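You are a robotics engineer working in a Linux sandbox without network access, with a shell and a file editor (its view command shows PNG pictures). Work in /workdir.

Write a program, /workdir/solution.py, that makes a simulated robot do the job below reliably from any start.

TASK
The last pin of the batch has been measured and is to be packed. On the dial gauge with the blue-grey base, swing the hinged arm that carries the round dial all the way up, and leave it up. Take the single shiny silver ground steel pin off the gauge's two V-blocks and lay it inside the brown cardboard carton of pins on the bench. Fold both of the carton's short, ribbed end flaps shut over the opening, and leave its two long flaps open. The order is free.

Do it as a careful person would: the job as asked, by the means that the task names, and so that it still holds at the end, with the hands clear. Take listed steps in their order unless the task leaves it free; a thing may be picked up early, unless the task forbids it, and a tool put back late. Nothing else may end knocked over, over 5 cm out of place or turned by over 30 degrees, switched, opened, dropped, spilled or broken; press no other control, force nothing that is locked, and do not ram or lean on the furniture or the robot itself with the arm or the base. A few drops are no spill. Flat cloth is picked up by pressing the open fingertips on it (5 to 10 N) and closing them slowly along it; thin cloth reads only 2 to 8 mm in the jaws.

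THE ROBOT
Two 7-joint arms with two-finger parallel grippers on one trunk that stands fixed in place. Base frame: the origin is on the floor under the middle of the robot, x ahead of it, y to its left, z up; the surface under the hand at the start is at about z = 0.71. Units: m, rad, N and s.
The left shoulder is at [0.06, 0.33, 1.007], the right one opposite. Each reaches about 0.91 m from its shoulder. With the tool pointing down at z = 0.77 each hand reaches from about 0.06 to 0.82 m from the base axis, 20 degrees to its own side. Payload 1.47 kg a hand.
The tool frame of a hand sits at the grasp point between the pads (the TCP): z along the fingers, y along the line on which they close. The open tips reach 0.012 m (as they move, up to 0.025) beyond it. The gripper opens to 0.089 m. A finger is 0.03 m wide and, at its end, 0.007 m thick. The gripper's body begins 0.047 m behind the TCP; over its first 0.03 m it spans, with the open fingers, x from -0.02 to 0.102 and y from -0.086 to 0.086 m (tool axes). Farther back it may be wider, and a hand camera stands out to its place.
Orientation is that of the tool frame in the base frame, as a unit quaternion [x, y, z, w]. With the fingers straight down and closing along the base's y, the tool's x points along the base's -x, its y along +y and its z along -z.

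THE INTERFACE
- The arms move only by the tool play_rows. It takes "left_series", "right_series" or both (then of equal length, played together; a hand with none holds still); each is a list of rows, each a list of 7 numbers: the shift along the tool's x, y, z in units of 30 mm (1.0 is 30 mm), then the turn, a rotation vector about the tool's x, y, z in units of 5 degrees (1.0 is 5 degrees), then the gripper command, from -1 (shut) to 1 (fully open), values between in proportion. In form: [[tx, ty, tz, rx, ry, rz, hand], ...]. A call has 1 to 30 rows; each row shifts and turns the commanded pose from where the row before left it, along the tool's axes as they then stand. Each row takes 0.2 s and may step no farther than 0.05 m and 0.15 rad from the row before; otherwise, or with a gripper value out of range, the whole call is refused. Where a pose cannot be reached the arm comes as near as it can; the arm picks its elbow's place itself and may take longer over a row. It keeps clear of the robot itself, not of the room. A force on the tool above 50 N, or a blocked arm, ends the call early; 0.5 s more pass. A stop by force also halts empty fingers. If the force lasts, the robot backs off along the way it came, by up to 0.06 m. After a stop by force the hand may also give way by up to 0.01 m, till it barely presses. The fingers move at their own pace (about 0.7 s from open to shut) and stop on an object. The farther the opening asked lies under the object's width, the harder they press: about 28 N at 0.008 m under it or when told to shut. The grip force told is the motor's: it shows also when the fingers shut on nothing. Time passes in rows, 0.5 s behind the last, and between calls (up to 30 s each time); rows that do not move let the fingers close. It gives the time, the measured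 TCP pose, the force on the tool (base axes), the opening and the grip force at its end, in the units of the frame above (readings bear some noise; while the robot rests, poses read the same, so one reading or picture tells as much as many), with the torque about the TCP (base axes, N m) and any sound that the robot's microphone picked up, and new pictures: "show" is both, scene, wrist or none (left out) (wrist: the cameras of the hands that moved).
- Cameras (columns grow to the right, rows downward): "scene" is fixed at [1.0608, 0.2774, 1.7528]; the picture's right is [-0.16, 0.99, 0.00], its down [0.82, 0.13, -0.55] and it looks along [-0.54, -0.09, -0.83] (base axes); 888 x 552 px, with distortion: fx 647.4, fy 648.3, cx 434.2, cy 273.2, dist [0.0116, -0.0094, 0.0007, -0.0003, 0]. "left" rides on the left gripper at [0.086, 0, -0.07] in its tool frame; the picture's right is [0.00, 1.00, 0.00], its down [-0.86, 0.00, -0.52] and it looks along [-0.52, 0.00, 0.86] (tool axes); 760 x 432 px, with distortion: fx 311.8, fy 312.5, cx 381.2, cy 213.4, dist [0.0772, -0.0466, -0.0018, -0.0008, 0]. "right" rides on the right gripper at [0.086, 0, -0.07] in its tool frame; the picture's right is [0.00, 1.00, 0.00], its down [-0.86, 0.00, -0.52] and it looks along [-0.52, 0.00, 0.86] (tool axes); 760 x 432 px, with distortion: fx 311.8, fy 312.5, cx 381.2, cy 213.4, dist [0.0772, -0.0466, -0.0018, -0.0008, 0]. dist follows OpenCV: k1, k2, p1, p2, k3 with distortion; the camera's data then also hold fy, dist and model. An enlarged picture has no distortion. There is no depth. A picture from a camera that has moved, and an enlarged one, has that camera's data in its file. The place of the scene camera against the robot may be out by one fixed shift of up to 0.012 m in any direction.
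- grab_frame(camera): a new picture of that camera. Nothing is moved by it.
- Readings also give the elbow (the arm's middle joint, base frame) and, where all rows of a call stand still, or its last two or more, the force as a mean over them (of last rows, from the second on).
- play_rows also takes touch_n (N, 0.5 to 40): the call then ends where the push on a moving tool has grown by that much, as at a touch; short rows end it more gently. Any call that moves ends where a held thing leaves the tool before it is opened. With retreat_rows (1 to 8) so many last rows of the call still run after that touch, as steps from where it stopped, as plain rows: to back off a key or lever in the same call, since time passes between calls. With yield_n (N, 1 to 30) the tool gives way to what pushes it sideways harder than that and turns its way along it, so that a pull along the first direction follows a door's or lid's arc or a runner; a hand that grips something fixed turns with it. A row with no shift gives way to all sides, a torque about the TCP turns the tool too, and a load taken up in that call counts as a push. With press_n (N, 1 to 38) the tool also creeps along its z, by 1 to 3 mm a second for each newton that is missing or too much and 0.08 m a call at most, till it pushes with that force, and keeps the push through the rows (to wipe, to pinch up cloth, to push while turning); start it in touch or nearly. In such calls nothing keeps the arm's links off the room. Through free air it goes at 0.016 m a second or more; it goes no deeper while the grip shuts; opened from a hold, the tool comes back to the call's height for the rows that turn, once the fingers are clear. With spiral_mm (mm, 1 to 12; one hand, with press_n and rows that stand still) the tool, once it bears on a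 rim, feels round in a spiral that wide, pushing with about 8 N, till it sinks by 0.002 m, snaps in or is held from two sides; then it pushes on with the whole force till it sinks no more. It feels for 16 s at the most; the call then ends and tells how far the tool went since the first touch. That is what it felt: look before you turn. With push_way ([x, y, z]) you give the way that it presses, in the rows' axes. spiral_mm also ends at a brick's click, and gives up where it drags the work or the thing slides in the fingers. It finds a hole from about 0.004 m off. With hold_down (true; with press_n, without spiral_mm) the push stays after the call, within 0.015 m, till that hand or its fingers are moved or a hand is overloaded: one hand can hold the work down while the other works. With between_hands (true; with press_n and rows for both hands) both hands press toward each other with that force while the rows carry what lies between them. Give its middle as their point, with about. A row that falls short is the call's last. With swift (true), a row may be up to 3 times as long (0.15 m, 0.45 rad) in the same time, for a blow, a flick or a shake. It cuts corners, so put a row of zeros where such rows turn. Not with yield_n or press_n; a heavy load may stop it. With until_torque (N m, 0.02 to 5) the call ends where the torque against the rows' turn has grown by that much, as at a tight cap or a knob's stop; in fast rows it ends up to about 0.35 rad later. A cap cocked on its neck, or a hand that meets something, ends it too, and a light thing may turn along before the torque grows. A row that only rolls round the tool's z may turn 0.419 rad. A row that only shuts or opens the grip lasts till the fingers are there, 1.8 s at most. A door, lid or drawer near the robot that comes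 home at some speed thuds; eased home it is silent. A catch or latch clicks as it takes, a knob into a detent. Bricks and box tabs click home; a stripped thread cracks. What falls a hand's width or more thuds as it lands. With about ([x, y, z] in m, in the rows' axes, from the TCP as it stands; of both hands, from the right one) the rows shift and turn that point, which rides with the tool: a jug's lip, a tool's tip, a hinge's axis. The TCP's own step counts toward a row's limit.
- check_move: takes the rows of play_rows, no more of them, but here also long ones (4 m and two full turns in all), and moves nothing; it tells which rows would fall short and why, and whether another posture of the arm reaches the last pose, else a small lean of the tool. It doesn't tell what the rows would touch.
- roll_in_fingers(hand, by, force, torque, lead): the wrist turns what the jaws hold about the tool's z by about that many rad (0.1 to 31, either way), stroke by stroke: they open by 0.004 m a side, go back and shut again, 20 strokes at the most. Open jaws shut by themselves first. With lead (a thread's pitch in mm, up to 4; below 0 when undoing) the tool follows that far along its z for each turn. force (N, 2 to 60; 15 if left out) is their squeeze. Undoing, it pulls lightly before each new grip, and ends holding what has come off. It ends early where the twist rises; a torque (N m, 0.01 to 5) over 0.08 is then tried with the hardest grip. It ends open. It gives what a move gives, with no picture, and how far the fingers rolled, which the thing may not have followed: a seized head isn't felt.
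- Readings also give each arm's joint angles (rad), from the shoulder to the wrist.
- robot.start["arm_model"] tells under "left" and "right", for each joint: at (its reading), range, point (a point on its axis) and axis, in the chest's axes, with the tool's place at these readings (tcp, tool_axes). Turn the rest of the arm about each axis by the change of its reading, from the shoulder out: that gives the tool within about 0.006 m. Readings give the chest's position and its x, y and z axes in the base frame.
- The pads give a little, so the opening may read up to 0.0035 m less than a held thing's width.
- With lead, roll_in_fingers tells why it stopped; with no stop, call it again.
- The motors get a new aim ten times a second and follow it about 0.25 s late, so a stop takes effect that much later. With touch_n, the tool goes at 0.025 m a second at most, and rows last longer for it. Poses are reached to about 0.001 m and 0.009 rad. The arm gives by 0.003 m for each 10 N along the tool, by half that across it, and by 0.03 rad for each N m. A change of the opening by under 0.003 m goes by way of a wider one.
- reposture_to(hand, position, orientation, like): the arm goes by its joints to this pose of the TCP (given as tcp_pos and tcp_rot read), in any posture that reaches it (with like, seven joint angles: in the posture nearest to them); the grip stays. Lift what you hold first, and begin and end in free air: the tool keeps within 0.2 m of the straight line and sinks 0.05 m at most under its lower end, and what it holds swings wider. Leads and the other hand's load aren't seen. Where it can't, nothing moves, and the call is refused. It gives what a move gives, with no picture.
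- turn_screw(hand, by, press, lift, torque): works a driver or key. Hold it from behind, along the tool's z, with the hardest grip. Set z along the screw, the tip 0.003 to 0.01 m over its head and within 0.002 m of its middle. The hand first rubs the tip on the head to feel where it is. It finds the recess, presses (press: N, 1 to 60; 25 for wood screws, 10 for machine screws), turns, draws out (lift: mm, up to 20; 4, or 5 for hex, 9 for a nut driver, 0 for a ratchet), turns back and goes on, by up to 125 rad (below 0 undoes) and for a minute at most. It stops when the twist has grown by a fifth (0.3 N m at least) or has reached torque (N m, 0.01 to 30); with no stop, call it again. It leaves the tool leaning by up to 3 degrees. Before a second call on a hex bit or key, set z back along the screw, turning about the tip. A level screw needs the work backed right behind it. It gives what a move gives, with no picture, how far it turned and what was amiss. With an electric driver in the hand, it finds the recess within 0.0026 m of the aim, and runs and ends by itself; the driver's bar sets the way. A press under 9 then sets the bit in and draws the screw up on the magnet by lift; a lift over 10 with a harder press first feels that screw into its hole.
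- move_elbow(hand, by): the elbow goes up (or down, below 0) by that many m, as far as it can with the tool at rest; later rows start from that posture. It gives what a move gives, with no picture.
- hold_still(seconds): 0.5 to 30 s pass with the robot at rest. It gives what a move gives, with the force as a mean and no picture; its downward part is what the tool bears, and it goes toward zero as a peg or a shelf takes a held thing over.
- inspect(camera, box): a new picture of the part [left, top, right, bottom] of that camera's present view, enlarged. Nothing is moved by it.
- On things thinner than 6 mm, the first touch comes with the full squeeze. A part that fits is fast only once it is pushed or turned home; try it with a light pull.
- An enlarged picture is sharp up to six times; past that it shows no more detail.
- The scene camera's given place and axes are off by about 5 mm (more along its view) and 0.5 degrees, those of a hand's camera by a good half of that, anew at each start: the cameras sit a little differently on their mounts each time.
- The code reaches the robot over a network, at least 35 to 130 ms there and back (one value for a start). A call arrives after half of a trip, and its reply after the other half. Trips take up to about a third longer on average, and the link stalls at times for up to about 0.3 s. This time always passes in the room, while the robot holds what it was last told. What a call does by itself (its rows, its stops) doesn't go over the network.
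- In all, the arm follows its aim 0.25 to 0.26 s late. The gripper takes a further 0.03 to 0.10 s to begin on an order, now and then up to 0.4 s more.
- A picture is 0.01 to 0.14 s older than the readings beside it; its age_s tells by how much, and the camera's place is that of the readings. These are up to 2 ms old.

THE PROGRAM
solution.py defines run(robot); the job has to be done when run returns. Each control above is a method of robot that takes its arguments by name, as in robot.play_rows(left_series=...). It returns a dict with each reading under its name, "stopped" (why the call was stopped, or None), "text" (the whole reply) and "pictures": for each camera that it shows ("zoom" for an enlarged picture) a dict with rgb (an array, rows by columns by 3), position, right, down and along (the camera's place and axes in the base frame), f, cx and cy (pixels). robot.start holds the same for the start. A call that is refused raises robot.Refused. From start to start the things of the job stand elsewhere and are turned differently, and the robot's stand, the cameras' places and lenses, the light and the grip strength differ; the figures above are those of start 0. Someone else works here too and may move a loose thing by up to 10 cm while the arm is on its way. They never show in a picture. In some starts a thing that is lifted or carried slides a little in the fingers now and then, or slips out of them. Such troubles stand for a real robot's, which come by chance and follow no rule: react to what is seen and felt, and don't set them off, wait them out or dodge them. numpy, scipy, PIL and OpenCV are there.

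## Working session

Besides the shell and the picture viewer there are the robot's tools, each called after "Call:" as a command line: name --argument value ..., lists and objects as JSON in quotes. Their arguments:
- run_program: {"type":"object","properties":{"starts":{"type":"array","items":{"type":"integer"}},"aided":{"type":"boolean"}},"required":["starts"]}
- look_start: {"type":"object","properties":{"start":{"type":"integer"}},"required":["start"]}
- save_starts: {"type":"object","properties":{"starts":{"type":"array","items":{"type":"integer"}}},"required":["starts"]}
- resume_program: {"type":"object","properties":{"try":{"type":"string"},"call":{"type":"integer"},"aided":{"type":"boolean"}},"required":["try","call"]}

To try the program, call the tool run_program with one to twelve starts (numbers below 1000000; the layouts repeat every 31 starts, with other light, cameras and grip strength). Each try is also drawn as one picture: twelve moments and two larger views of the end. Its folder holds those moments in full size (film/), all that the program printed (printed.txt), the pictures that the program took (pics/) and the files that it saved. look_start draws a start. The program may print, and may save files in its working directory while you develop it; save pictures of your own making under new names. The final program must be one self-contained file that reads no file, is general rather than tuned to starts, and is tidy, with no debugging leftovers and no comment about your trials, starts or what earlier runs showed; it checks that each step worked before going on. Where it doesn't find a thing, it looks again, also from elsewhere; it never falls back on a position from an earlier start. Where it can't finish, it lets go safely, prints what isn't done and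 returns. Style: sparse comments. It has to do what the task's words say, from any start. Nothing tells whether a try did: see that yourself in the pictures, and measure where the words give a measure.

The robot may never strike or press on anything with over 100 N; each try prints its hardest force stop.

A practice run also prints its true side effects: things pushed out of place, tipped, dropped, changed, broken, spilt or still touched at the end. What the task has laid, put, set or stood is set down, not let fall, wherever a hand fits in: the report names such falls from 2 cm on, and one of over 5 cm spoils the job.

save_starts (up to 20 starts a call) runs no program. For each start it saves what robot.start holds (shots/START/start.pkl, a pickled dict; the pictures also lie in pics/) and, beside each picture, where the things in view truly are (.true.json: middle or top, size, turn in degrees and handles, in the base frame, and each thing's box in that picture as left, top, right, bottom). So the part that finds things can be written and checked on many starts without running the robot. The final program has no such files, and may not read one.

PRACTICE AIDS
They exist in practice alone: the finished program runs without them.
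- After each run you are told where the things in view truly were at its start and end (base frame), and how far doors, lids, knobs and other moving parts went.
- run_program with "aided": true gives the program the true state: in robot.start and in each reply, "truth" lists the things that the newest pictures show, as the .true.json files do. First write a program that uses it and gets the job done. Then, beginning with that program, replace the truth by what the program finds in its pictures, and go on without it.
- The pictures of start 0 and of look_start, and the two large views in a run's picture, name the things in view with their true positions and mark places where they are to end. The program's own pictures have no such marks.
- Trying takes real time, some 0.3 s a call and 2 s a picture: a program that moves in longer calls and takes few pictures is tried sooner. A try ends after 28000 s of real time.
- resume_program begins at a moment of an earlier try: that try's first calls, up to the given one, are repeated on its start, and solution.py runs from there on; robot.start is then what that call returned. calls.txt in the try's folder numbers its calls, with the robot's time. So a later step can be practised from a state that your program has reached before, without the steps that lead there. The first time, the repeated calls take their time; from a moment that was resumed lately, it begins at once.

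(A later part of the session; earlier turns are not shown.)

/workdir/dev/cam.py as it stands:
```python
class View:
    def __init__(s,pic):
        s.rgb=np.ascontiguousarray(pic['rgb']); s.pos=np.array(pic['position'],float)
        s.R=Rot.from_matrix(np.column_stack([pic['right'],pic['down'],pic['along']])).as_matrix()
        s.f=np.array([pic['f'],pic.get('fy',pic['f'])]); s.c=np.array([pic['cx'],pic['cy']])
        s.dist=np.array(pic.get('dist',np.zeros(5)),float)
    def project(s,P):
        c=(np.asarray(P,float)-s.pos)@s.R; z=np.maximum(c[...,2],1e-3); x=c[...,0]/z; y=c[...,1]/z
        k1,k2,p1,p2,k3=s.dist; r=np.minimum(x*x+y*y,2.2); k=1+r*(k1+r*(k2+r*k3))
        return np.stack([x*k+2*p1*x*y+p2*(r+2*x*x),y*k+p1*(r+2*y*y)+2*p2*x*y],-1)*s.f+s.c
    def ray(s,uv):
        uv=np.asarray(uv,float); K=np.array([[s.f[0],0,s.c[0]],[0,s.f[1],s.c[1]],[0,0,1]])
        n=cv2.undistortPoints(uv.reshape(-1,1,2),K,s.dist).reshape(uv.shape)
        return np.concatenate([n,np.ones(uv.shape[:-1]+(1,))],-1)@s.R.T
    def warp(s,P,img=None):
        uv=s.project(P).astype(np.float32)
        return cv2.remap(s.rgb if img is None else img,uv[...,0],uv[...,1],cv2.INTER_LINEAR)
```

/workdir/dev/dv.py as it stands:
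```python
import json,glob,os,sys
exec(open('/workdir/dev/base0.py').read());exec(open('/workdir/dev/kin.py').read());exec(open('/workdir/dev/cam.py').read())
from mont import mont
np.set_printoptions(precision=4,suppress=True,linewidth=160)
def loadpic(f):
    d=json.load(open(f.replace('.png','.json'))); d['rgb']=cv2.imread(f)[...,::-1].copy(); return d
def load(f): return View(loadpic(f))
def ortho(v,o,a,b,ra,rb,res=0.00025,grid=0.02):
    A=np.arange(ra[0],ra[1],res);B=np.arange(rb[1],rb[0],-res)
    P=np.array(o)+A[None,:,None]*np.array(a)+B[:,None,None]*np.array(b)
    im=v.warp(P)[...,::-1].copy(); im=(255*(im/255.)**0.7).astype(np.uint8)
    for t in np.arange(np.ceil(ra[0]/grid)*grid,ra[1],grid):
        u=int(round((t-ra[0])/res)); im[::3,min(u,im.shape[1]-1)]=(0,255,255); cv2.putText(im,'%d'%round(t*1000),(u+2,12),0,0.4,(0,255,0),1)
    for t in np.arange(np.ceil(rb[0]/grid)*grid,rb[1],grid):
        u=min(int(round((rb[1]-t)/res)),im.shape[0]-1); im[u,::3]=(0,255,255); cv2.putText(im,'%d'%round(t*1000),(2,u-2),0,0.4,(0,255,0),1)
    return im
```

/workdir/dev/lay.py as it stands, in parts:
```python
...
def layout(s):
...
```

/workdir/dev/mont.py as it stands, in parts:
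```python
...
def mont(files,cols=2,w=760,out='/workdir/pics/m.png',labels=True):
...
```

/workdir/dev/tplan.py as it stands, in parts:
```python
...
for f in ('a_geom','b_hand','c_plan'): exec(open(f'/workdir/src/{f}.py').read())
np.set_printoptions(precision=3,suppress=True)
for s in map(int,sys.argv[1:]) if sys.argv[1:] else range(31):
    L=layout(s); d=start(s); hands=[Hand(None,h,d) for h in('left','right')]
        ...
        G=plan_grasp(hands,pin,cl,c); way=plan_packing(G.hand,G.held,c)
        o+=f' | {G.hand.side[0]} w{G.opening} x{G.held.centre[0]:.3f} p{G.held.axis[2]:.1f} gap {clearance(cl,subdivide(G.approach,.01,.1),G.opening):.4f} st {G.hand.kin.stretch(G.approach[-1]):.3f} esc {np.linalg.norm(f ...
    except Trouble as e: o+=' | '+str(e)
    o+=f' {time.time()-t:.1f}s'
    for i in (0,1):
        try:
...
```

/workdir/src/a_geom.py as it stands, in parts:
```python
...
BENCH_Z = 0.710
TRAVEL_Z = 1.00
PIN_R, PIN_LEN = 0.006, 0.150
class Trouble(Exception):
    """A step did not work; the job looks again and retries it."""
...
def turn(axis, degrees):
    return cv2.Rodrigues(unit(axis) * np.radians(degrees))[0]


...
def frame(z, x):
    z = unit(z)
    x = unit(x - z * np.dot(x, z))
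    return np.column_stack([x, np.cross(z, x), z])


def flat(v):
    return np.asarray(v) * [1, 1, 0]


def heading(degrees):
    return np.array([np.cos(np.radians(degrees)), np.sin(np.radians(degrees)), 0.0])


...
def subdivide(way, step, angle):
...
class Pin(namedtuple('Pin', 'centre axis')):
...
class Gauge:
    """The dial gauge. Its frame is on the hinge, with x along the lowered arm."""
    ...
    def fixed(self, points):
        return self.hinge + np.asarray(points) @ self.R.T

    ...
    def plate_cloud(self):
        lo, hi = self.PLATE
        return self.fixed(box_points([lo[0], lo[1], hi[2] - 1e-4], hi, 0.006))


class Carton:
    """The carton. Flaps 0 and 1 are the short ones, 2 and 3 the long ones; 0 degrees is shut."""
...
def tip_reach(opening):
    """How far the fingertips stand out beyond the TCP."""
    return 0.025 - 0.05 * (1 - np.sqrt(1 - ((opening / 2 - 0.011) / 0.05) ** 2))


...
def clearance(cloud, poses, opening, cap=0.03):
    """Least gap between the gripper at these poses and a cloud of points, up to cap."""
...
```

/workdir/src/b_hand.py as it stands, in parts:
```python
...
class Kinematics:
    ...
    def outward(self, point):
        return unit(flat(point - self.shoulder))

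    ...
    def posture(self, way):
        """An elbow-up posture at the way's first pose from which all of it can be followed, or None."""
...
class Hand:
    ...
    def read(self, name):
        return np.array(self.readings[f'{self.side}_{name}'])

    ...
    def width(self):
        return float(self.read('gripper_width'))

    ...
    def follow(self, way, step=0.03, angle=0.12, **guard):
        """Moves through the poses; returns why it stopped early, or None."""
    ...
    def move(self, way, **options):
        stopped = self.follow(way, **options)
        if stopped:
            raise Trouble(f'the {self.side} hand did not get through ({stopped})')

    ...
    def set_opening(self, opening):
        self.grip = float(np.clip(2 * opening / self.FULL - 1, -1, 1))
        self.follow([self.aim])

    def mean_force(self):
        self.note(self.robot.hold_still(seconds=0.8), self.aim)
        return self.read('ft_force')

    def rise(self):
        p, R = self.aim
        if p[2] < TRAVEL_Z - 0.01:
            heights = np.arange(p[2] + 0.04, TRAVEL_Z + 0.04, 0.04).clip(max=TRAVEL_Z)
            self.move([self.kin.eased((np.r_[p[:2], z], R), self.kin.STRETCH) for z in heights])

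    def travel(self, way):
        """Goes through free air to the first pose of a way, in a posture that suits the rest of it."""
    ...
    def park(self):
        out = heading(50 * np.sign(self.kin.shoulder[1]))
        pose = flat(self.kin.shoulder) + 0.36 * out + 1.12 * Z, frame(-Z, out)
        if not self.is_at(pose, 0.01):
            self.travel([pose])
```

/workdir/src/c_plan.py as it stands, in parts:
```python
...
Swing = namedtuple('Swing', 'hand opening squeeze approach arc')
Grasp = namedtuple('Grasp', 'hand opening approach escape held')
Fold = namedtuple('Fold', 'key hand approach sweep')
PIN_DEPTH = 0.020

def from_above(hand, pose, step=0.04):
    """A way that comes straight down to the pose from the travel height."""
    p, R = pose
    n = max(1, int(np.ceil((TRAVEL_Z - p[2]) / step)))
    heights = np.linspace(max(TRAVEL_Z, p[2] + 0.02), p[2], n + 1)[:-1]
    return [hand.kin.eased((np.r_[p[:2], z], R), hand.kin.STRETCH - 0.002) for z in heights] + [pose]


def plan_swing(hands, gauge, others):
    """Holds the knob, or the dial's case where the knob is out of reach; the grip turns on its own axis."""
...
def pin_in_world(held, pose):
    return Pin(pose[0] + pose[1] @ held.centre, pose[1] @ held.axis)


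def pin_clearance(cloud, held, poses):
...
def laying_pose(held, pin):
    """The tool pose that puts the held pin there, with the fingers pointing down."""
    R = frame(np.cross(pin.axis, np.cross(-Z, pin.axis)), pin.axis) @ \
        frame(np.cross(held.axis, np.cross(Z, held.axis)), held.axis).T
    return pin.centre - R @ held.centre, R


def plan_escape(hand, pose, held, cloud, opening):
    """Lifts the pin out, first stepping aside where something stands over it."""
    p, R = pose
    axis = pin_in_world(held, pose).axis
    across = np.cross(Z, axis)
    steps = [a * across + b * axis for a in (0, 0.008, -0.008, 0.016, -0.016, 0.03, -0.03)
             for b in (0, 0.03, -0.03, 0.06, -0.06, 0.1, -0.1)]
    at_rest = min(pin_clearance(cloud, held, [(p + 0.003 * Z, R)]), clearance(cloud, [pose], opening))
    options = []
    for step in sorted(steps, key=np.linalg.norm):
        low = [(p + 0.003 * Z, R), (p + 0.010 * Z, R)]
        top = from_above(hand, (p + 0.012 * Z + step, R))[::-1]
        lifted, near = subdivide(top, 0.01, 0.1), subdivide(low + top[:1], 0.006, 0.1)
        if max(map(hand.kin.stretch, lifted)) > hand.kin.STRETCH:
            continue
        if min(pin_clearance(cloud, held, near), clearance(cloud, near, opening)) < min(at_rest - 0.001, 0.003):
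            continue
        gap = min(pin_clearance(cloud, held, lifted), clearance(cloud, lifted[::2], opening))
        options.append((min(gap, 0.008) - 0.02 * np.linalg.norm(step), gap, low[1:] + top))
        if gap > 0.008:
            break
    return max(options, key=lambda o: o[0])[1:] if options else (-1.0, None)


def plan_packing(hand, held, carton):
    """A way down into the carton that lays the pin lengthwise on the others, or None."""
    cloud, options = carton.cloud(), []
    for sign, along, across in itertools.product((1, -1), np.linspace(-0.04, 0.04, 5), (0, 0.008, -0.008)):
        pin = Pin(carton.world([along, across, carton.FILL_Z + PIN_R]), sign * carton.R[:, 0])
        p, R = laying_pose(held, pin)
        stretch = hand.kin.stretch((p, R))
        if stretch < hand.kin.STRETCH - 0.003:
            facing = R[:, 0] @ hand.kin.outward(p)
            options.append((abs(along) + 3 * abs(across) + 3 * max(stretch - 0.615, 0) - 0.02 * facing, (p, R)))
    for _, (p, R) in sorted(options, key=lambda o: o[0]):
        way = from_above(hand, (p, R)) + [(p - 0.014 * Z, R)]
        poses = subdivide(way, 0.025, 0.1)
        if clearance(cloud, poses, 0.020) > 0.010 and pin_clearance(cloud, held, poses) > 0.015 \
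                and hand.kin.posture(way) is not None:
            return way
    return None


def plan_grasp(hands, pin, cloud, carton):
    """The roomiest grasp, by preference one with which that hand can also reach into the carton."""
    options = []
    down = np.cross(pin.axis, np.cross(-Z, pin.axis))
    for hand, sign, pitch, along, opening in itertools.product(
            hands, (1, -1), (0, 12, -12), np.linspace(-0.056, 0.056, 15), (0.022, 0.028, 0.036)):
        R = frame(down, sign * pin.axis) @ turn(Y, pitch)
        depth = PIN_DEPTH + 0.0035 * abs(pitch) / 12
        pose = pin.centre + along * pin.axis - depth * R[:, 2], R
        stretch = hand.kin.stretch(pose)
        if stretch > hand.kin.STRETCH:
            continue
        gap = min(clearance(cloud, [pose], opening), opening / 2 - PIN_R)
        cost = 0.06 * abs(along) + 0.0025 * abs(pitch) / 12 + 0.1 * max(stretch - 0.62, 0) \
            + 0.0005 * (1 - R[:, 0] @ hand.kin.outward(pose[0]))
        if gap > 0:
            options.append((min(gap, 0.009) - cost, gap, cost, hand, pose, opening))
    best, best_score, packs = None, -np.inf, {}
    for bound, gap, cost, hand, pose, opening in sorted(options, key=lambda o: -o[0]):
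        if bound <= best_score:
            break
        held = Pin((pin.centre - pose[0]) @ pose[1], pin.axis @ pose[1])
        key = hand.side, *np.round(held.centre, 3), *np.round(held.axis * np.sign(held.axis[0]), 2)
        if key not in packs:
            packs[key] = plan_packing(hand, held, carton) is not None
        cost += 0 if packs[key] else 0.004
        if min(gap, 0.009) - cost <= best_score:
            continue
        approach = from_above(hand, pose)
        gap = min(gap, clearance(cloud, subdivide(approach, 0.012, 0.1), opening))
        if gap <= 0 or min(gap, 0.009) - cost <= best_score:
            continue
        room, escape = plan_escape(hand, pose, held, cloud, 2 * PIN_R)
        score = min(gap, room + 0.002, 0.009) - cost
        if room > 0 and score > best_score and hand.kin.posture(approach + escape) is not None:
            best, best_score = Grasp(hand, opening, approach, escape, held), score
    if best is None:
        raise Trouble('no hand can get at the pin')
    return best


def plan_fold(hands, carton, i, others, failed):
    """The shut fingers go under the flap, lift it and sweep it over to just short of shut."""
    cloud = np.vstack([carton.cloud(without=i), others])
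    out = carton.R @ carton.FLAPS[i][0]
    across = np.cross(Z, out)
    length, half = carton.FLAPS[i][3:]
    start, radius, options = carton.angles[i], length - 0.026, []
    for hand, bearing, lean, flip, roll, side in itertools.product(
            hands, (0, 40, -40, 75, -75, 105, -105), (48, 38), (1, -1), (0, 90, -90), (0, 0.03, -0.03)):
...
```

```bash
cd /workdir/src; python3 - <<'E'
s=open('c_plan.py').read()
a=s.index('def plan_escape'); b=s.index('def plan_packing')
s=s[:a]+'''def escape_moves(pin, cloud):
    """Level moves (shift, twist), best first, after which the pin can go straight up; with the room they leave."""
    cloud = cloud[np.linalg.norm(flat(cloud - pin.centre), axis=1) < 0.22]
    itself, across, moves = Pin(np.zeros(3), pin.axis), np.cross(Z, pin.axis), []
    at_rest = pin_clearance(cloud, itself, [(pin.centre + LIFT * Z, np.eye(3))])
    for a, b, twist in itertools.product((0, 0.006, -0.006, 0.014, -0.014, 0.025, -0.025),
                                         (0, 0.03, -0.03, 0.06, -0.06, 0.1, -0.1), (0, 10, -10, 20, -20)):
        start, shift = pin.centre + LIFT * Z, a * across + b * pin.axis
        level = [(start + t * shift, turn(Z, t * twist)) for t in (0.12, 0.3, 0.5, 0.75, 1)]
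        near = pin_clearance(cloud, itself, level)
        if near < min(at_rest - 0.0005, 0.003):
            continue
        up = [(start + shift + h * Z, turn(Z, twist)) for h in np.arange(0, 0.2, 0.008)]
        room = pin_clearance(cloud, itself, up)
        cost = 0.02 * np.linalg.norm(shift) + 5e-5 * abs(twist) + 0.5 * max(0.003 - near, 0)
        if room > 0.001:
            moves.append((min(room, 0.008) - cost, shift, twist))
    return sorted(moves, key=lambda m: -m[0])[:40]


def plan_escape(hand, pose, pin, moves, cloud):
    """The first of the moves that the gripper has room for."""
    p, R = pose[0] + LIFT * Z, pose[1]
    at_rest = clearance(cloud, [pose], 2 * PIN_R)
    for score, shift, twist in moves:
        aside = pin.centre + shift + turn(Z, twist) @ (p - pin.centre), turn(Z, twist) @ R
        way = [(p, R)] + from_above(hand, aside)[::-1]
        if max(map(hand.kin.stretch, way)) <= hand.kin.STRETCH and \\
                clearance(cloud, subdivide(way, 0.012, 0.1), 2 * PIN_R) > min(0.6 * at_rest, 0.005):
            return score, way
    return -np.inf, None


'''+s[b:]
a=s.index('def plan_grasp'); b=s.index('def plan_fold')
s=s[:a]+'''def plan_grasp(hands, pin, cloud, carton):
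    """The roomiest grasp, by preference near the middle and by a hand that also reaches into the carton."""
    options = []
    down = np.cross(pin.axis, np.cross(-Z, pin.axis))
    leans = [(0, 0), (8, 0), (-8, 0), (0, 9), (0, -9)]
    for hand, sign, (pitch, lean), along in itertools.product(hands, (1, -1), leans, np.linspace(-0.072, 0.072, 25)):
        R = frame(down, sign * pin.axis) @ turn(Y, pitch) @ turn(X, lean)
        depth = PIN_DEPTH + (0.002 if pitch or lean else 0)
        pose = pin.centre + along * pin.axis - depth * R[:, 2], R
        stretch = hand.kin.stretch(pose)
        if stretch > hand.kin.STRETCH or (abs(along) > 0.055 and (pitch or lean)):
            continue
        cost = 0.05 * abs(along) + 0.15 * max(abs(along) - 0.055, 0) + (0.006 if pitch or lean else 0) \\
            + 0.08 * max(stretch - 0.62, 0) + 0.0003 * (1 - R[:, 0] @ hand.kin.outward(pose[0]))
        for opening in (0.022,) if lean else (0.022, 0.027, 0.034):
            gap = min(clearance(cloud, [pose], opening), opening / 2 - PIN_R, 0.009)
            if gap > 0:
                options.append((gap, cost, hand, pose, opening))
    moves = escape_moves(pin, cloud)
    best, best_score, packs = None, -np.inf, {}
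    for gap, cost, hand, pose, opening in sorted(options, key=lambda o: o[1] - o[0]):
        if not moves or gap - cost + moves[0][0] <= best_score:
            break
        held = Pin((pin.centre - pose[0]) @ pose[1], pin.axis @ pose[1])
        key = hand.side, *np.round(held.centre, 3), *np.round(held.axis * np.sign(held.axis[0]), 2)
        if key not in packs:
            packs[key] = plan_packing(hand, held, carton) is not None
        cost += 0 if packs[key] else 0.003
        approach = from_above(hand, pose)
        gap = min(gap, clearance(cloud, subdivide(approach, 0.012, 0.1), opening))
        if gap <= 0 or gap - cost + moves[0][0] <= best_score:
            continue
        room, escape = plan_escape(hand, pose, pin, moves, cloud)
        if gap - cost + room > best_score and hand.kin.posture(approach + escape) is not None:
            best, best_score = Grasp(hand, opening, approach, escape, held), gap - cost + room
    if best is None:
        raise Trouble('no hand can get at the pin')
    return best


'''+s[b:]
s=s.replace('PIN_DEPTH = 0.020','PIN_DEPTH, LIFT = 0.020, 0.007')
open('c_plan.py','w').write(s)
s=open('../dev/tplan.py').read()
s=s.replace("p{G.held.axis[2]:.1f}","z{G.approach[-1][1][2,2]:.3f}").replace("for i in (0,1):","for i in ((0,1) if FL else ()):").replace("np.set_print","FL=0\nnp.set_print")
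open('../dev/tplan.py','w').write(s)
E
python3 ../dev/tplan.py 0 1 2 3 4 6 7 8 9 10 13 16 20 21 22 23 24 25 27 30
```

```text
0: l 0.044 [-0.14  0.   -0.99] | l w0.034 x-0.054 z-1.000 gap 0.0096 st 0.597 esc 0.006 0.616 1.5s 1.5s
1: l 0.044 [-0.14  0.   -0.99] | l w0.034 x0.000 z-1.000 gap 0.0190 st 0.575 esc 0.000 0.621 0.7s 0.7s
2: l 0.044 [-0.14  0.   -0.99] | l w0.034 x0.072 z-1.000 gap 0.0121 st 0.485 esc 0.000 0.609 1.5s 1.5s
3: l 0.044 [-0.14  0.   -0.99] | l w0.034 x-0.054 z-1.000 gap 0.0144 st 0.503 esc 0.009 0.614 1.3s 1.3s
4: l 0.089 [ 0.17  0.   -0.98] | l w0.027 x-0.072 z-1.000 gap 0.0058 st 0.641 esc 0.040 RELAY 1.6s 1.6s
6: l 0.044 [-0.14  0.   -0.99] | l w0.027 x-0.036 z-1.000 gap 0.0074 st 0.517 esc 0.006 0.479 1.1s 1.1s
7: l 0.089 [ 0.17  0.   -0.98] | l w0.034 x-0.048 z-1.000 gap 0.0129 st 0.532 esc 0.031 0.625 1.7s 1.7s
8: l 0.044 [-0.14  0.   -0.99] | l w0.027 x0.012 z-1.000 gap 0.0071 st 0.469 esc 0.000 0.579 1.2s 1.2s
9: l 0.089 [ 0.17  0.   -0.98] | r w0.022 x0.054 z-0.988 gap 0.0015 st 0.587 esc 0.025 0.389 2.2s 2.2s
10: l 0.044 [-0.14  0.   -0.99] | l w0.034 x-0.048 z-1.000 gap 0.0088 st 0.476 esc 0.060 0.552 1.4s 1.4s
13: l 0.044 [-0.14  0.   -0.99] | l w0.027 x-0.006 z-1.000 gap 0.0079 st 0.536 esc 0.001 0.617 1.0s 1.0s
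16: l 0.089 [ 0.17  0.   -0.98] | l w0.034 x-0.072 z-1.000 gap 0.0086 st 0.563 esc 0.013 RELAY 1.6s 1.6s
20: l 0.044 [-0.14  0.   -0.99] | l w0.022 x0.000 z-1.000 gap 0.0033 st 0.473 esc 0.014 0.615 1.1s 1.1s
21: l 0.089 [ 0.34  0.   -0.94] | l w0.034 x-0.054 z-1.000 gap 0.0098 st 0.624 esc 0.033 RELAY 1.5s 1.5s
22: l 0.044 [-0.14  0.   -0.99] | l w0.034 x-0.054 z-1.000 gap 0.0150 st 0.436 esc 0.030 0.637 2.0s 2.0s
23: l 0.044 [-0.14  0.   -0.99] | l w0.027 x-0.054 z-1.000 gap 0.0056 st 0.488 esc 0.030 0.612 1.8s 1.8s
24: l 0.089 [ 0.17  0.   -0.98] | l w0.027 x0.030 z-1.000 gap 0.0052 st 0.559 esc 0.000 0.614 1.3s 1.3s
25: l 0.044 [-0.14  0.   -0.99] | l w0.034 x-0.066 z-1.000 gap 0.0102 st 0.491 esc 0.030 RELAY 2.0s 2.0s
27: l 0.044 [-0.14  0.   -0.99] | l w0.034 x0.066 z-1.000 gap 0.0123 st 0.590 esc 0.006 0.527 1.3s 1.3s
30: l 0.044 [-0.14  0.   -0.99] | l w0.034 x-0.054 z-1.000 gap 0.0091 st 0.578 esc 0.000 0.582 1.2s 1.2s
```

```bash
cd /workdir/src; python3 - <<'E'
s=open('c_plan.py').read()
s=s.replace("Grasp = namedtuple('Grasp', 'hand opening approach escape held')","Grasp = namedtuple('Grasp', 'hand opening approach escape held score')")
s=s.replace("best, best_score = Grasp(hand, opening, approach, escape, held), gap - cost + room","best_score = gap - cost + room\n            best = Grasp(hand, opening, approach, escape, held, best_score)")
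s=s.replace("""    if best is None:
        raise Trouble('no hand can get at the pin')
    return best""","    return best")
s=s.replace("leans = [(0, 0), (8, 0), (-8, 0), (0, 9), (0, -9)]","""raised = pin.centre[2] > Gauge.HINGE_Z + Gauge.PLATE[1][2] + 3 * PIN_R
    leans = [(0, 0), (0, 15), (0, -15), (0, 30), (0, -30)] if raised else [(0, 0), (8, 0), (-8, 0), (0, 9), (0, -9)]""")
s=s.replace("""        depth = PIN_DEPTH + (0.002 if pitch or lean else 0)
""","""        shallow = bool(pitch or lean) and not raised
        depth = PIN_DEPTH + 0.002 * shallow
""").replace("(abs(along) > 0.055 and (pitch or lean))","(shallow and abs(along) > 0.055)").replace("(0.006 if pitch or lean else 0)","0.006 * shallow + 2e-5 * abs(lean)").replace("(0.022,) if lean else","(0.022,) if shallow and lean else")
s+='''
def viewpoint(hand, target, height, roll=0.0, ahead=0.0):
    """The tool points at the target from that height, rolled about its axis; ahead tips the camera's view up."""
    out = hand.kin.outward(target)
    for lean in range(0, 62, 3):
        R = turn(np.cross(out, Z), lean) @ frame(-Z, turn(Z, roll) @ out)
        pose = target - R[:, 2] * (target[2] - height) / R[2, 2], R @ turn(Y, ahead)
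        if hand.kin.stretch(pose) < 0.62:
            break
    return pose

'''
open('c_plan.py','w').write(s)
E
cat > ../dev/job_aided.py <<'E'
import pickle
class Job:
    def __init__(self, robot):
        self.robot, self.readings = robot, dict(robot.start)
        self.hands = [Hand(robot, side, self.readings) for side in ('left', 'right')]
        self.T={}; self.learn(robot.start); self.log=[]
    def learn(self,rep):
        for x in rep['truth']: self.T[x['name']+('_top' if 'top' in x else '')]=x
    def snap(self,hand,tag,target=None,zoom=1.7):
        rep=self.robot.grab_frame(camera=hand.side); self.learn(rep); pic=rep['pictures'][hand.side]
        e=dict(tag=tag,side=hand.side,pose=hand.pose(),width=hand.width(),pic=pic,truth=rep['truth'])
        if target is not None:
            u,v=View(pic).project(target); a,b=380/zoom,216/zoom
            u=np.clip(u,a,760-a); v=np.clip(v,b,432-b)
            e['zoom']=self.robot.inspect(camera=hand.side,box=[int(u-a),int(v-b),int(u+a),int(v+b)])['pictures']['zoom']
        self.log.append(e)
    def state(self):
        T=self.T
        self.gauge=Gauge(*T['comparator arm']['pivot'][:2],0)
        o=np.array(T['pin carton outer short flap']['pivot']); i=np.array(T['pin carton inner short flap']['pivot'])
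        self.carton=Carton(*((o+i)/2)[:2],np.degrees(np.arctan2(*(i-o)[1::-1])),[T['pin carton %s flap'%k]['now'] for k in('outer short','inner short','taped','plain')])
        p=T['ground steel pin']; self.pin=Pin(np.array(p['centre']),heading(p['yaw'])); self.arm=T['comparator arm']['now']
    def nearest(self,p): return min(self.hands,key=lambda h:np.linalg.norm(h.kin.shoulder-p))
    def use(self,hand):
        for h in self.hands:
            if h is not hand: h.park()
        return hand
    def look_gauge(self,tag):
        c=self.gauge.fixed([0.055,0,-0.045]); h=self.use(self.nearest(c)); h.set_opening(h.FULL)
        for roll in (-85,0,85):
            h.travel([viewpoint(h,c,TRAVEL_Z,roll)]); self.snap(h,tag,c)
        self.state()
    def look_carton(self,tag,h=None):
        c=self.carton.centre+0.8*Z; h=self.use(h or self.nearest(c))
        if h.width()<0.008 or h.width()>0.016: h.set_opening(h.FULL)
        h.travel([viewpoint(h,c,1.12,0,6)]); self.snap(h,tag); self.state()
    def raise_arm(self):
        w=plan_swing(self.hands,self.gauge,np.vstack([self.carton.cloud(),self.pin.cloud()])); h=self.use(w.hand)
        h.set_opening(w.opening); h.travel(w.approach+[w.arc(a) for a in (25,50,75,100)])
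        h.move(w.approach[1:-1]); h.move(w.approach[-1:],step=0.006,touch_n=8)
        f0=h.mean_force(); h.set_opening(w.squeeze); print('held',h.width(),h.read('grasp_force'),h.mean_force()-f0)
        for a in (0,32,64):
            print(' ',h.follow([w.arc(b) for b in np.linspace(a,a+32,9)[1:]]),h.read('ft_force')-f0,h.width())
        print(' ',h.follow([w.arc(b) for b in np.linspace(96,103,8)[1:]],touch_n=6),h.read('ft_force')-f0)
        h.set_opening(w.opening); p,R=h.aim; h.move([(p-0.05*R[:,2],R)],step=0.012); h.rise()
    def pick(self,g):
        h=self.use(g.hand); h.set_opening(g.opening); h.travel(g.approach+g.escape)
        k=len(g.approach)-3
        h.move(g.approach[1:k]); self.snap(h,'pregrasp'); p,R=g.approach[-1]
        h.move(g.approach[k:-1]+[(p+0.035*Z,R)],step=0.015)
        print('down',h.follow([(p,R)],step=0.005,touch_n=5),h.pose()[0]-p)
        f0=h.mean_force(); t0=h.read('ft_torque'); h.set_opening(0); print('grip',h.width(),h.read('grasp_force'),h.mean_force()-f0)
        print(' ',h.follow(g.escape[:2],step=0.005,angle=0.04),h.read('ft_force')-f0); print(' ',h.follow(g.escape[2:],step=0.015))
        print('lifted',h.width(),h.mean_force()-f0,(h.read('ft_torque')-t0)@h.pose()[1],g.held.centre); self.snap(h,'held'); p=self.T['ground steel pin']; print(p['centre'],p['tilt'],pin_in_world(g.held,h.pose()).centre)
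    def lay(self,h,way):
        h.travel(way); h.move(way[1:2]); self.snap(h,'prelay')
        p,R=way[-2]
        h.move(way[2:-2]+[(p+0.02*Z,R)],step=0.015)
        print('lay',h.follow(way[-1:],step=0.003,touch_n=3),h.pose()[0]-p,h.read('ft_force'))
        h.set_opening(0.020); h.shift(0.03*Z,step=0.008); h.move(way[-3::-1])
    def move_pin(self):
        for _ in range(3):
            cloud=np.vstack([self.gauge.cloud(self.arm),self.carton.cloud()]+([self.gauge.plate_cloud()] if self.pin.centre[2]<0.73 else []))
            g=plan_grasp(self.hands,self.pin,cloud,self.carton); h=g.hand
            self.pick(g)
            way=plan_packing(h,g.held,self.carton)
            if way:
                self.look_carton('carry',h); self.lay(h,plan_packing(h,g.held,self.carton)); self.look_carton('packed',h); return
            spot=self.gauge.fixed([-0.03,-0.24,0])*[1,1,0]+(BENCH_Z+PIN_R)*Z
            p,R=laying_pose(g.held,Pin(spot,X*np.sign(g.held.axis[0])))
            self.lay(h,from_above(h,(p,R))+[(p-0.01*Z,R)])
            h.set_opening(h.FULL); h=self.use(self.hands[1])
            for roll in (-85,0,85):
                h.travel([viewpoint(h,spot,TRAVEL_Z,roll)]); self.snap(h,'bench',spot)
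            self.state(); print('relay',spot,self.pin)
    def fold(self,i):
        f=plan_fold(self.hands,self.carton,i,self.gauge.cloud(self.arm),[]); h=self.use(f.hand); print(f.key)
        h.set_opening(0); h.travel(f.approach+f.sweep); self.snap(h,'prefold')
        h.move(f.approach[1:-2]); print(' ',h.follow(f.approach[-2:],step=0.01,touch_n=5))
        print(' ',h.follow(f.sweep,step=0.014),h.read('ft_force'))
        p,R=h.aim
        print(' ',h.follow([(p-0.026*Z,R)],step=0.002,touch_n=3),(h.pose()[0]+tip_reach(0)*h.pose()[1][:,2])[2],h.read('ft_force'),[l for l in self.readings['text'].split('\n') if 'heard' in l])
        h.shift(0.03*Z,step=0.015); h.rise()
        self.look_carton('folded')
def run(robot):
    np.set_printoptions(precision=4,suppress=True)
    j=Job(robot); j.state()
    try:
        for h in j.hands: h.park()
        j.look_carton('carton'); j.look_gauge('down')
        up=plan_grasp(j.hands,j.pin,np.vstack([j.gauge.cloud(100),j.carton.cloud()]),j.carton)
        down=plan_grasp(j.hands,j.pin,np.vstack([j.gauge.cloud(0),j.carton.cloud()]),j.carton)
        print('scores',up and round(up.score,4),down and round(down.score,4))
        if j.pin.centre[2]>0.79 or (down and (up is None or down.score>up.score+0.004)):
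            j.move_pin(); j.look_gauge('empty'); j.raise_arm(); j.look_gauge('up')
        else:
            j.raise_arm(); j.look_gauge('up'); j.move_pin()
        j.fold(0); j.fold(1)
    except Trouble as e: print('TROUBLE',e)
    pickle.dump(j.log,open('log.pkl','wb'))
E
cat a_geom.py b_hand.py c_plan.py ../dev/cam.py ../dev/job_aided.py | sed 's/Rot\.from/Rotation.from/' > ../solution.py
```

```text
(no output)
```

Call:
run_program --starts '[1,21]' --aided true

```text
start 1: the program ran to its end; ended at 162 s after 95 calls; force stops 0; side effects: none; picture: runs/007_start1/film.png
truly, at the start (base frame, m): comparator arm middle [0.668, 0.42, 0.833], turned to -0.0 degrees (shut 0.0, open 100.0); ground steel pin middle [0.705, 0.42, 0.738], turned -90.0 degrees; pin carton top [0.495, -0.228, 0.714], turned 70.0 degrees; pin carton outer short flap middle [0.428, -0.412, 0.827], turned to 170.2 degrees (shut 0.0, open 140.0); pin carton inner short flap middle [0.563, -0.044, 0.819], turned to 178.2 degrees (shut 0.0, open 140.0); pin carton plain flap middle [0.408, -0.196, 0.866], turned to 99.0 degrees (shut 0.0, open 140.0); degreaser spray bottle trigger middle [0.45, 0.771, 0.89], turned to -0.0 degrees (shut 0.0, open 20.0); pin carton taped flap middle [0.605, -0.268, 0.852], turned to 136.2 degrees (shut 0.0, open 140.0); degreaser spray bottle middle [0.46, 0.8, 0.822], turned 70.0 degrees; oil tin middle [0.47, 0.67, 0.745], turned -90.0 degrees; pin carton middle [0.495, -0.228, 0.765], turned 70.0 degrees; unground steel pin middle [0.505, -0.218, 0.73], turned 164.0 degrees; unground steel pin middle [0.5, -0.23, 0.73], turned 164.0 degrees; unground steel pin middle [0.497, -0.242, 0.73], turned 164.0 degrees; unground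 steel pin middle [0.492, -0.253, 0.73], turned 164.0 degrees; unground steel pin middle [0.487, -0.265, 0.73], turned 164.0 degrees
truly, at the end (base frame, m): comparator arm middle [0.53, 0.42, 0.867], turned to 100.0 degrees (shut 0.0, open 100.0); ground steel pin middle [0.507, -0.209, 0.741], turned 69.0 degrees; pin carton top [0.499, -0.23, 0.714], turned 69.0 degrees; pin carton outer short flap middle [0.466, -0.317, 0.818], turned to -0.0 degrees (shut 0.0, open 140.0); pin carton inner short flap middle [0.531, -0.143, 0.818], turned to -0.0 degrees (shut 0.0, open 140.0); pin carton plain flap middle [0.412, -0.197, 0.866], turned to 99.1 degrees (shut 0.0, open 140.0); pin carton taped flap middle [0.609, -0.272, 0.852], turned to 136.7 degrees (shut 0.0, open 140.0); degreaser spray bottle trigger middle [0.45, 0.771, 0.89], turned to -0.0 degrees (shut 0.0, open 20.0); pin carton middle [0.499, -0.23, 0.765], turned 69.0 degrees; comparator needle middle [0.524, 0.412, 0.878], turned to -135.0 degrees (shut -140.0, open 140.0); unground steel pin middle [0.504, -0.232, 0.73], turned 163.0 degrees; unground steel pin middle [0.501, -0.244, 0.73], turned 163.0 degrees; unground steel pin middle [0.509, -0.22, 0.73], turned 163.0 degrees; unground steel pin middle [0.496, -0.255, 0.73], turned 163.0 degrees; unground steel pin middle [0.491, -0.267, 0.73], turned 163.0 degrees; unground steel pin middle [0.484, -0.278, 0.73], turned 163.0 degrees
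truly, parts that move: comparator arm turns from 0 (shut) to 100 (open) degrees: -0 at the start, -0 to 100 on the way, 100 at the end; pin carton outer short flap turns from 0 (shut) to 140 (open) degrees: 170.2 at the start, -0 to 170.3 on the way, -0 at the end; pin carton inner short flap turns from 0 (shut) to 140 (open) degrees: 178.2 at the start, -0 to 178.5 on the way, -0 at the end; pin carton plain flap turns from 0 (shut) to 140 (open) degrees: 99 at the start, 99 to 99.1 on the way, 99.1 at the end; degreaser spray bottle trigger turns from 0 (shut) to 20 (open) degrees: -0 at the start, -0 to -0 on the way, -0 at the end; pin carton taped flap turns from 0 (shut) to 140 (open) degrees: 136.2 at the start, 136.2 to 136.7 on the way, 136.7 at the end; driving dog screw turns from 0 (shut) to 450 (open) degrees: 0 at the start, 0 to 0 on the way, 0 at the end; comparator needle turns from -140 (shut) to 140 (open) degrees: -135 at the start, -135 to -135 on the way, -135 at the end
scores 0.0167 None
held 0.0217 28.1 [-0.3  1.4  1.2]
  None [-0.9  1.9  0.3] 0.0217
  None [ 0.3  0.8 -1.9] 0.0217
  None [ 0.   0.6 -5.1] 0.0217
  stopped in row 5 (left hand): the force on the tool changed by as much as was asked; the commanded pose now lies on the row's line, as far along as the tool got [ 0.4 -0.3 -3.6]
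down None [-0.0002 -0.0005 -0.0007]
grip 0.0121 27.6 [ 1.5  0.4 -0.7]
  None [ 0.6  0.6 -1.7]
  None
lifted 0.0121 [ 1.2  0.4 -0.5] [ 0.02    0.0201 -0.0099] [0.   0.   0.02]
[0.705, 0.42, 0.98] 1 [0.7047 0.4198 0.9803]
lay stopped in row 9 (left hand): the force on the tool changed by as much as was asked; the commanded pose now lies on the row's line, as far along as the tool got [0.001  0.0004 0.0008] [ 0.6  0.1 -0.1]
(0, 'right', -40)
  stopped in row 10 (right hand): the force on the tool changed by as much as was asked; the commanded pose now lies on the row's line, as far along as the tool got
  None [-0.2 -0.5 -0.5]
  stopped in row 11 (right hand): the force on the tool changed by as much as was asked; the commanded pose now lies on the row's line, as far along as the tool got 0.8196252443384489 [-0.2 -0.2  0.7] []
(1, 'left', 40)
  stopped in row 10 (left hand): the force on the tool changed by as much as was asked; the commanded pose now lies on the row's line, as far along as the tool got
  None [0.2 0.5 0.4]
  stopped in row 11 (left hand): the force on the tool changed by as much as was asked; the commanded pose now lies on the row's line, as far along as the tool got 0.8200256250901095 [ 0.1 -0.2  0.5] ['heard: thud']

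start 21: the program ran to its end; ended at 213 s after 126 calls; force stops 0; side effects: none; picture: runs/007_start21/film.png
truly, at the start (base frame, m): comparator arm middle [0.818, 0.47, 0.833], turned to -0.0 degrees (shut 0.0, open 100.0); ground steel pin middle [0.766, 0.447, 0.738], turned -100.0 degrees; pin carton top [0.649, -0.167, 0.714], turned -77.0 degrees; pin carton outer short flap middle [0.605, 0.024, 0.826], turned to 170.2 degrees (shut 0.0, open 140.0); pin carton inner short flap middle [0.693, -0.358, 0.819], turned to 178.2 degrees (shut 0.0, open 140.0); pin carton taped flap middle [0.534, -0.194, 0.852], turned to 136.2 degrees (shut 0.0, open 140.0); pin carton plain flap middle [0.739, -0.146, 0.866], turned to 99.0 degrees (shut 0.0, open 140.0); degreaser spray bottle trigger middle [0.6, 0.821, 0.89], turned to -0.0 degrees (shut 0.0, open 20.0); unground steel pin middle [0.614, -0.048, 0.73], turned 17.0 degrees; unground steel pin middle [0.618, -0.06, 0.73], turned 17.0 degrees; unground steel pin middle [0.62, -0.072, 0.73], turned 17.0 degrees; unground steel pin middle [0.626, -0.096, 0.73], turned 17.0 degrees; unground steel pin middle [0.626, -0.083, 0.73], turned 17.0 degrees; unground steel pin middle [0.628, -0.108, 0.73], turned 17.0 degrees; unground steel pin middle [0.635, -0.119, 0.73], turned 17.0 degrees; unground steel pin middle [0.615, -0.041, 0.72], turned 17.0 degrees
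truly, at the end (base frame, m): comparator arm middle [0.68, 0.47, 0.867], turned to 100.0 degrees (shut 0.0, open 100.0); ground steel pin middle [0.653, -0.132, 0.742], turned -73.0 degrees; pin carton top [0.664, -0.171, 0.714], turned -73.0 degrees; pin carton outer short flap middle [0.637, -0.082, 0.818], turned to -0.0 degrees (shut 0.0, open 140.0); pin carton inner short flap middle [0.691, -0.259, 0.818], turned to -0.0 degrees (shut 0.0, open 140.0); pin carton plain flap middle [0.752, -0.144, 0.866], turned to 99.1 degrees (shut 0.0, open 140.0); pin carton taped flap middle [0.551, -0.205, 0.852], turned to 136.7 degrees (shut 0.0, open 140.0); pin carton middle [0.664, -0.171, 0.765], turned -73.0 degrees; unground steel pin middle [0.654, -0.161, 0.73], turned 21.0 degrees; unground steel pin middle [0.659, -0.172, 0.73], turned 21.0 degrees; unground steel pin middle [0.651, -0.149, 0.73], turned 21.0 degrees; unground steel pin middle [0.662, -0.185, 0.73], turned 21.0 degrees; unground steel pin middle [0.648, -0.137, 0.73], turned 21.0 degrees; unground steel pin middle [0.646, -0.124, 0.73], turned 21.0 degrees; unground steel pin middle [0.639, -0.113, 0.73], turned 21.0 degrees; unground steel pin middle [0.636, -0.101, 0.73], turned 21.0 degrees
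truly, parts that move: comparator arm turns from 0 (shut) to 100 (open) degrees: -0 at the start, -0 to 100 on the way, 100 at the end; pin carton outer short flap turns from 0 (shut) to 140 (open) degrees: 170.2 at the start, -0 to 170.3 on the way, -0 at the end; pin carton inner short flap turns from 0 (shut) to 140 (open) degrees: 178.2 at the start, -0 to 178.5 on the way, -0 at the end; pin carton taped flap turns from 0 (shut) to 140 (open) degrees: 136.2 at the start, 136.2 to 136.7 on the way, 136.7 at the end; pin carton plain flap turns from 0 (shut) to 140 (open) degrees: 99 at the start, 99 to 99.1 on the way, 99.1 at the end; degreaser spray bottle trigger turns from 0 (shut) to 20 (open) degrees: -0 at the start, -0 to -0 on the way, -0 at the end; comparator plunger slides from 0 (shut) to 5 (open) mm: -0 at the start, -0 to -0 on the way, -0 at the end; driving dog screw turns from 0 (shut) to 450 (open) degrees: 0 at the start, 0 to 0 on the way, 0 at the end
scores 0.01 0.0111
held 0.0716 14.2 [-3.5  0.2  1.3]
  None [-1.3  0.8 -5.7] 0.0716
  None [  3.6  -1.8 -18. ] 0.0716
  None [ 5.4 -2.4 -8.7] 0.0714
  stopped in row 7 (left hand): the force on the tool changed by as much as was asked; the commanded pose now lies on the row's line, as far along as the tool got [ 6.1 -4.1 -8.3]
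down None [0.0004 0.0009 0.0008]
grip 0.0118 23.8 [-1.  -0.1  0.5]
  None [-0.5 -0.3 -2.2]
  None
lifted 0.0118 [ 0.  -0.2 -2.9] [-0.0575  0.076   0.032 ] [-0.054  0.     0.02 ]
[0.776, 0.414, 0.982] 7 [0.7764 0.4152 0.9826]
lay stopped in row 10 (left hand): the force on the tool changed by as much as was asked; the commanded pose now lies on the row's line, as far along as the tool got [ 0.0011 -0.0007  0.0005] [-0.6  0.5 -0.1]
relay [0.705 0.23  0.716] Pin(centre=array([0.706, 0.229, 0.716]), axis=array([1., 0., 0.]))
down None [ 0.0007 -0.0007 -0.0007]
grip 0.012 23.8 [-0.3  0.4  1.1]
  None [ 0.   0.4 -0.3]
  None
lifted 0.012 [-0.3  0.4 -0.2] [ 0.0102 -0.1001 -0.0498] [0.036 0.    0.02 ]
[0.705, 0.23, 0.978] 1 [0.705  0.2296 0.9772]
lay stopped in row 10 (left hand): the force on the tool changed by as much as was asked; the commanded pose now lies on the row's line, as far along as the tool got [ 0.0005 -0.     -0.0005] [-0.3 -0.2  1. ]
(0, 'left', 40)
  stopped in row 10 (left hand): the force on the tool changed by as much as was asked; the commanded pose now lies on the row's line, as far along as the tool got
  None [-0.2  0.2  0. ]
  stopped in row 11 (left hand): the force on the tool changed by as much as was asked; the commanded pose now lies on the row's line, as far along as the tool got 0.8205774925627359 [-0.2  0.9  1.2] ['heard: thud']
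(1, 'right', -75)
  stopped in row 10 (right hand): the force on the tool changed by as much as was asked; the commanded pose now lies on the row's line, as far along as the tool got
  None [-0.5 -0.2  0.3]
  stopped in row 11 (right hand): the force on the tool changed by as much as was asked; the commanded pose now lies on the row's line, as far along as the tool got 0.819725434365843 [-0.6  0.2  0.1] []
```

```bash
cd /workdir; ls runs/007_start21 | tr '\n' ' '; ls -la runs/007_start21/log.pkl
cd dev; cat > t.py <<'E'
from dv import *
L=pickle.load(open('../runs/007_start21/log.pkl','rb'))
print([(i,e['tag'],e['side']) for i,e in enumerate(L)])
g=lambda i,k='pic':L[i][k]['rgb'][...,::-1].copy()
mont([g(0),g(2,'zoom'),g(5,'zoom'),g(7),g(8),g(11,'zoom'),g(15),g(17),g(19)],3,560)
E
python3 t.py
```

```text
calls.txt film film.png log.pkl pics printed.txt solution.py -rw-r--r-- 1 agent agent 30651707 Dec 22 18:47 runs/007_start21/log.pkl
[(0, 'carton', 'right'), (1, 'down', 'left'), (2, 'down', 'left'), (3, 'down', 'left'), (4, 'up', 'left'), (5, 'up', 'left'), (6, 'up', 'left'), (7, 'pregrasp', 'left'), (8, 'held', 'left'), (9, 'prelay', 'left'), (10, 'bench', 'right'), (11, 'bench', 'right'), (12, 'bench', 'right'), (13, 'pregrasp', 'left'), (14, 'held', 'left'), (15, 'carry', 'left'), (16, 'prelay', 'left'), (17, 'packed', 'left'), (18, 'prefold', 'left'), (19, 'folded', 'right'), (20, 'prefold', 'right'), (21, 'folded', 'right')]
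```

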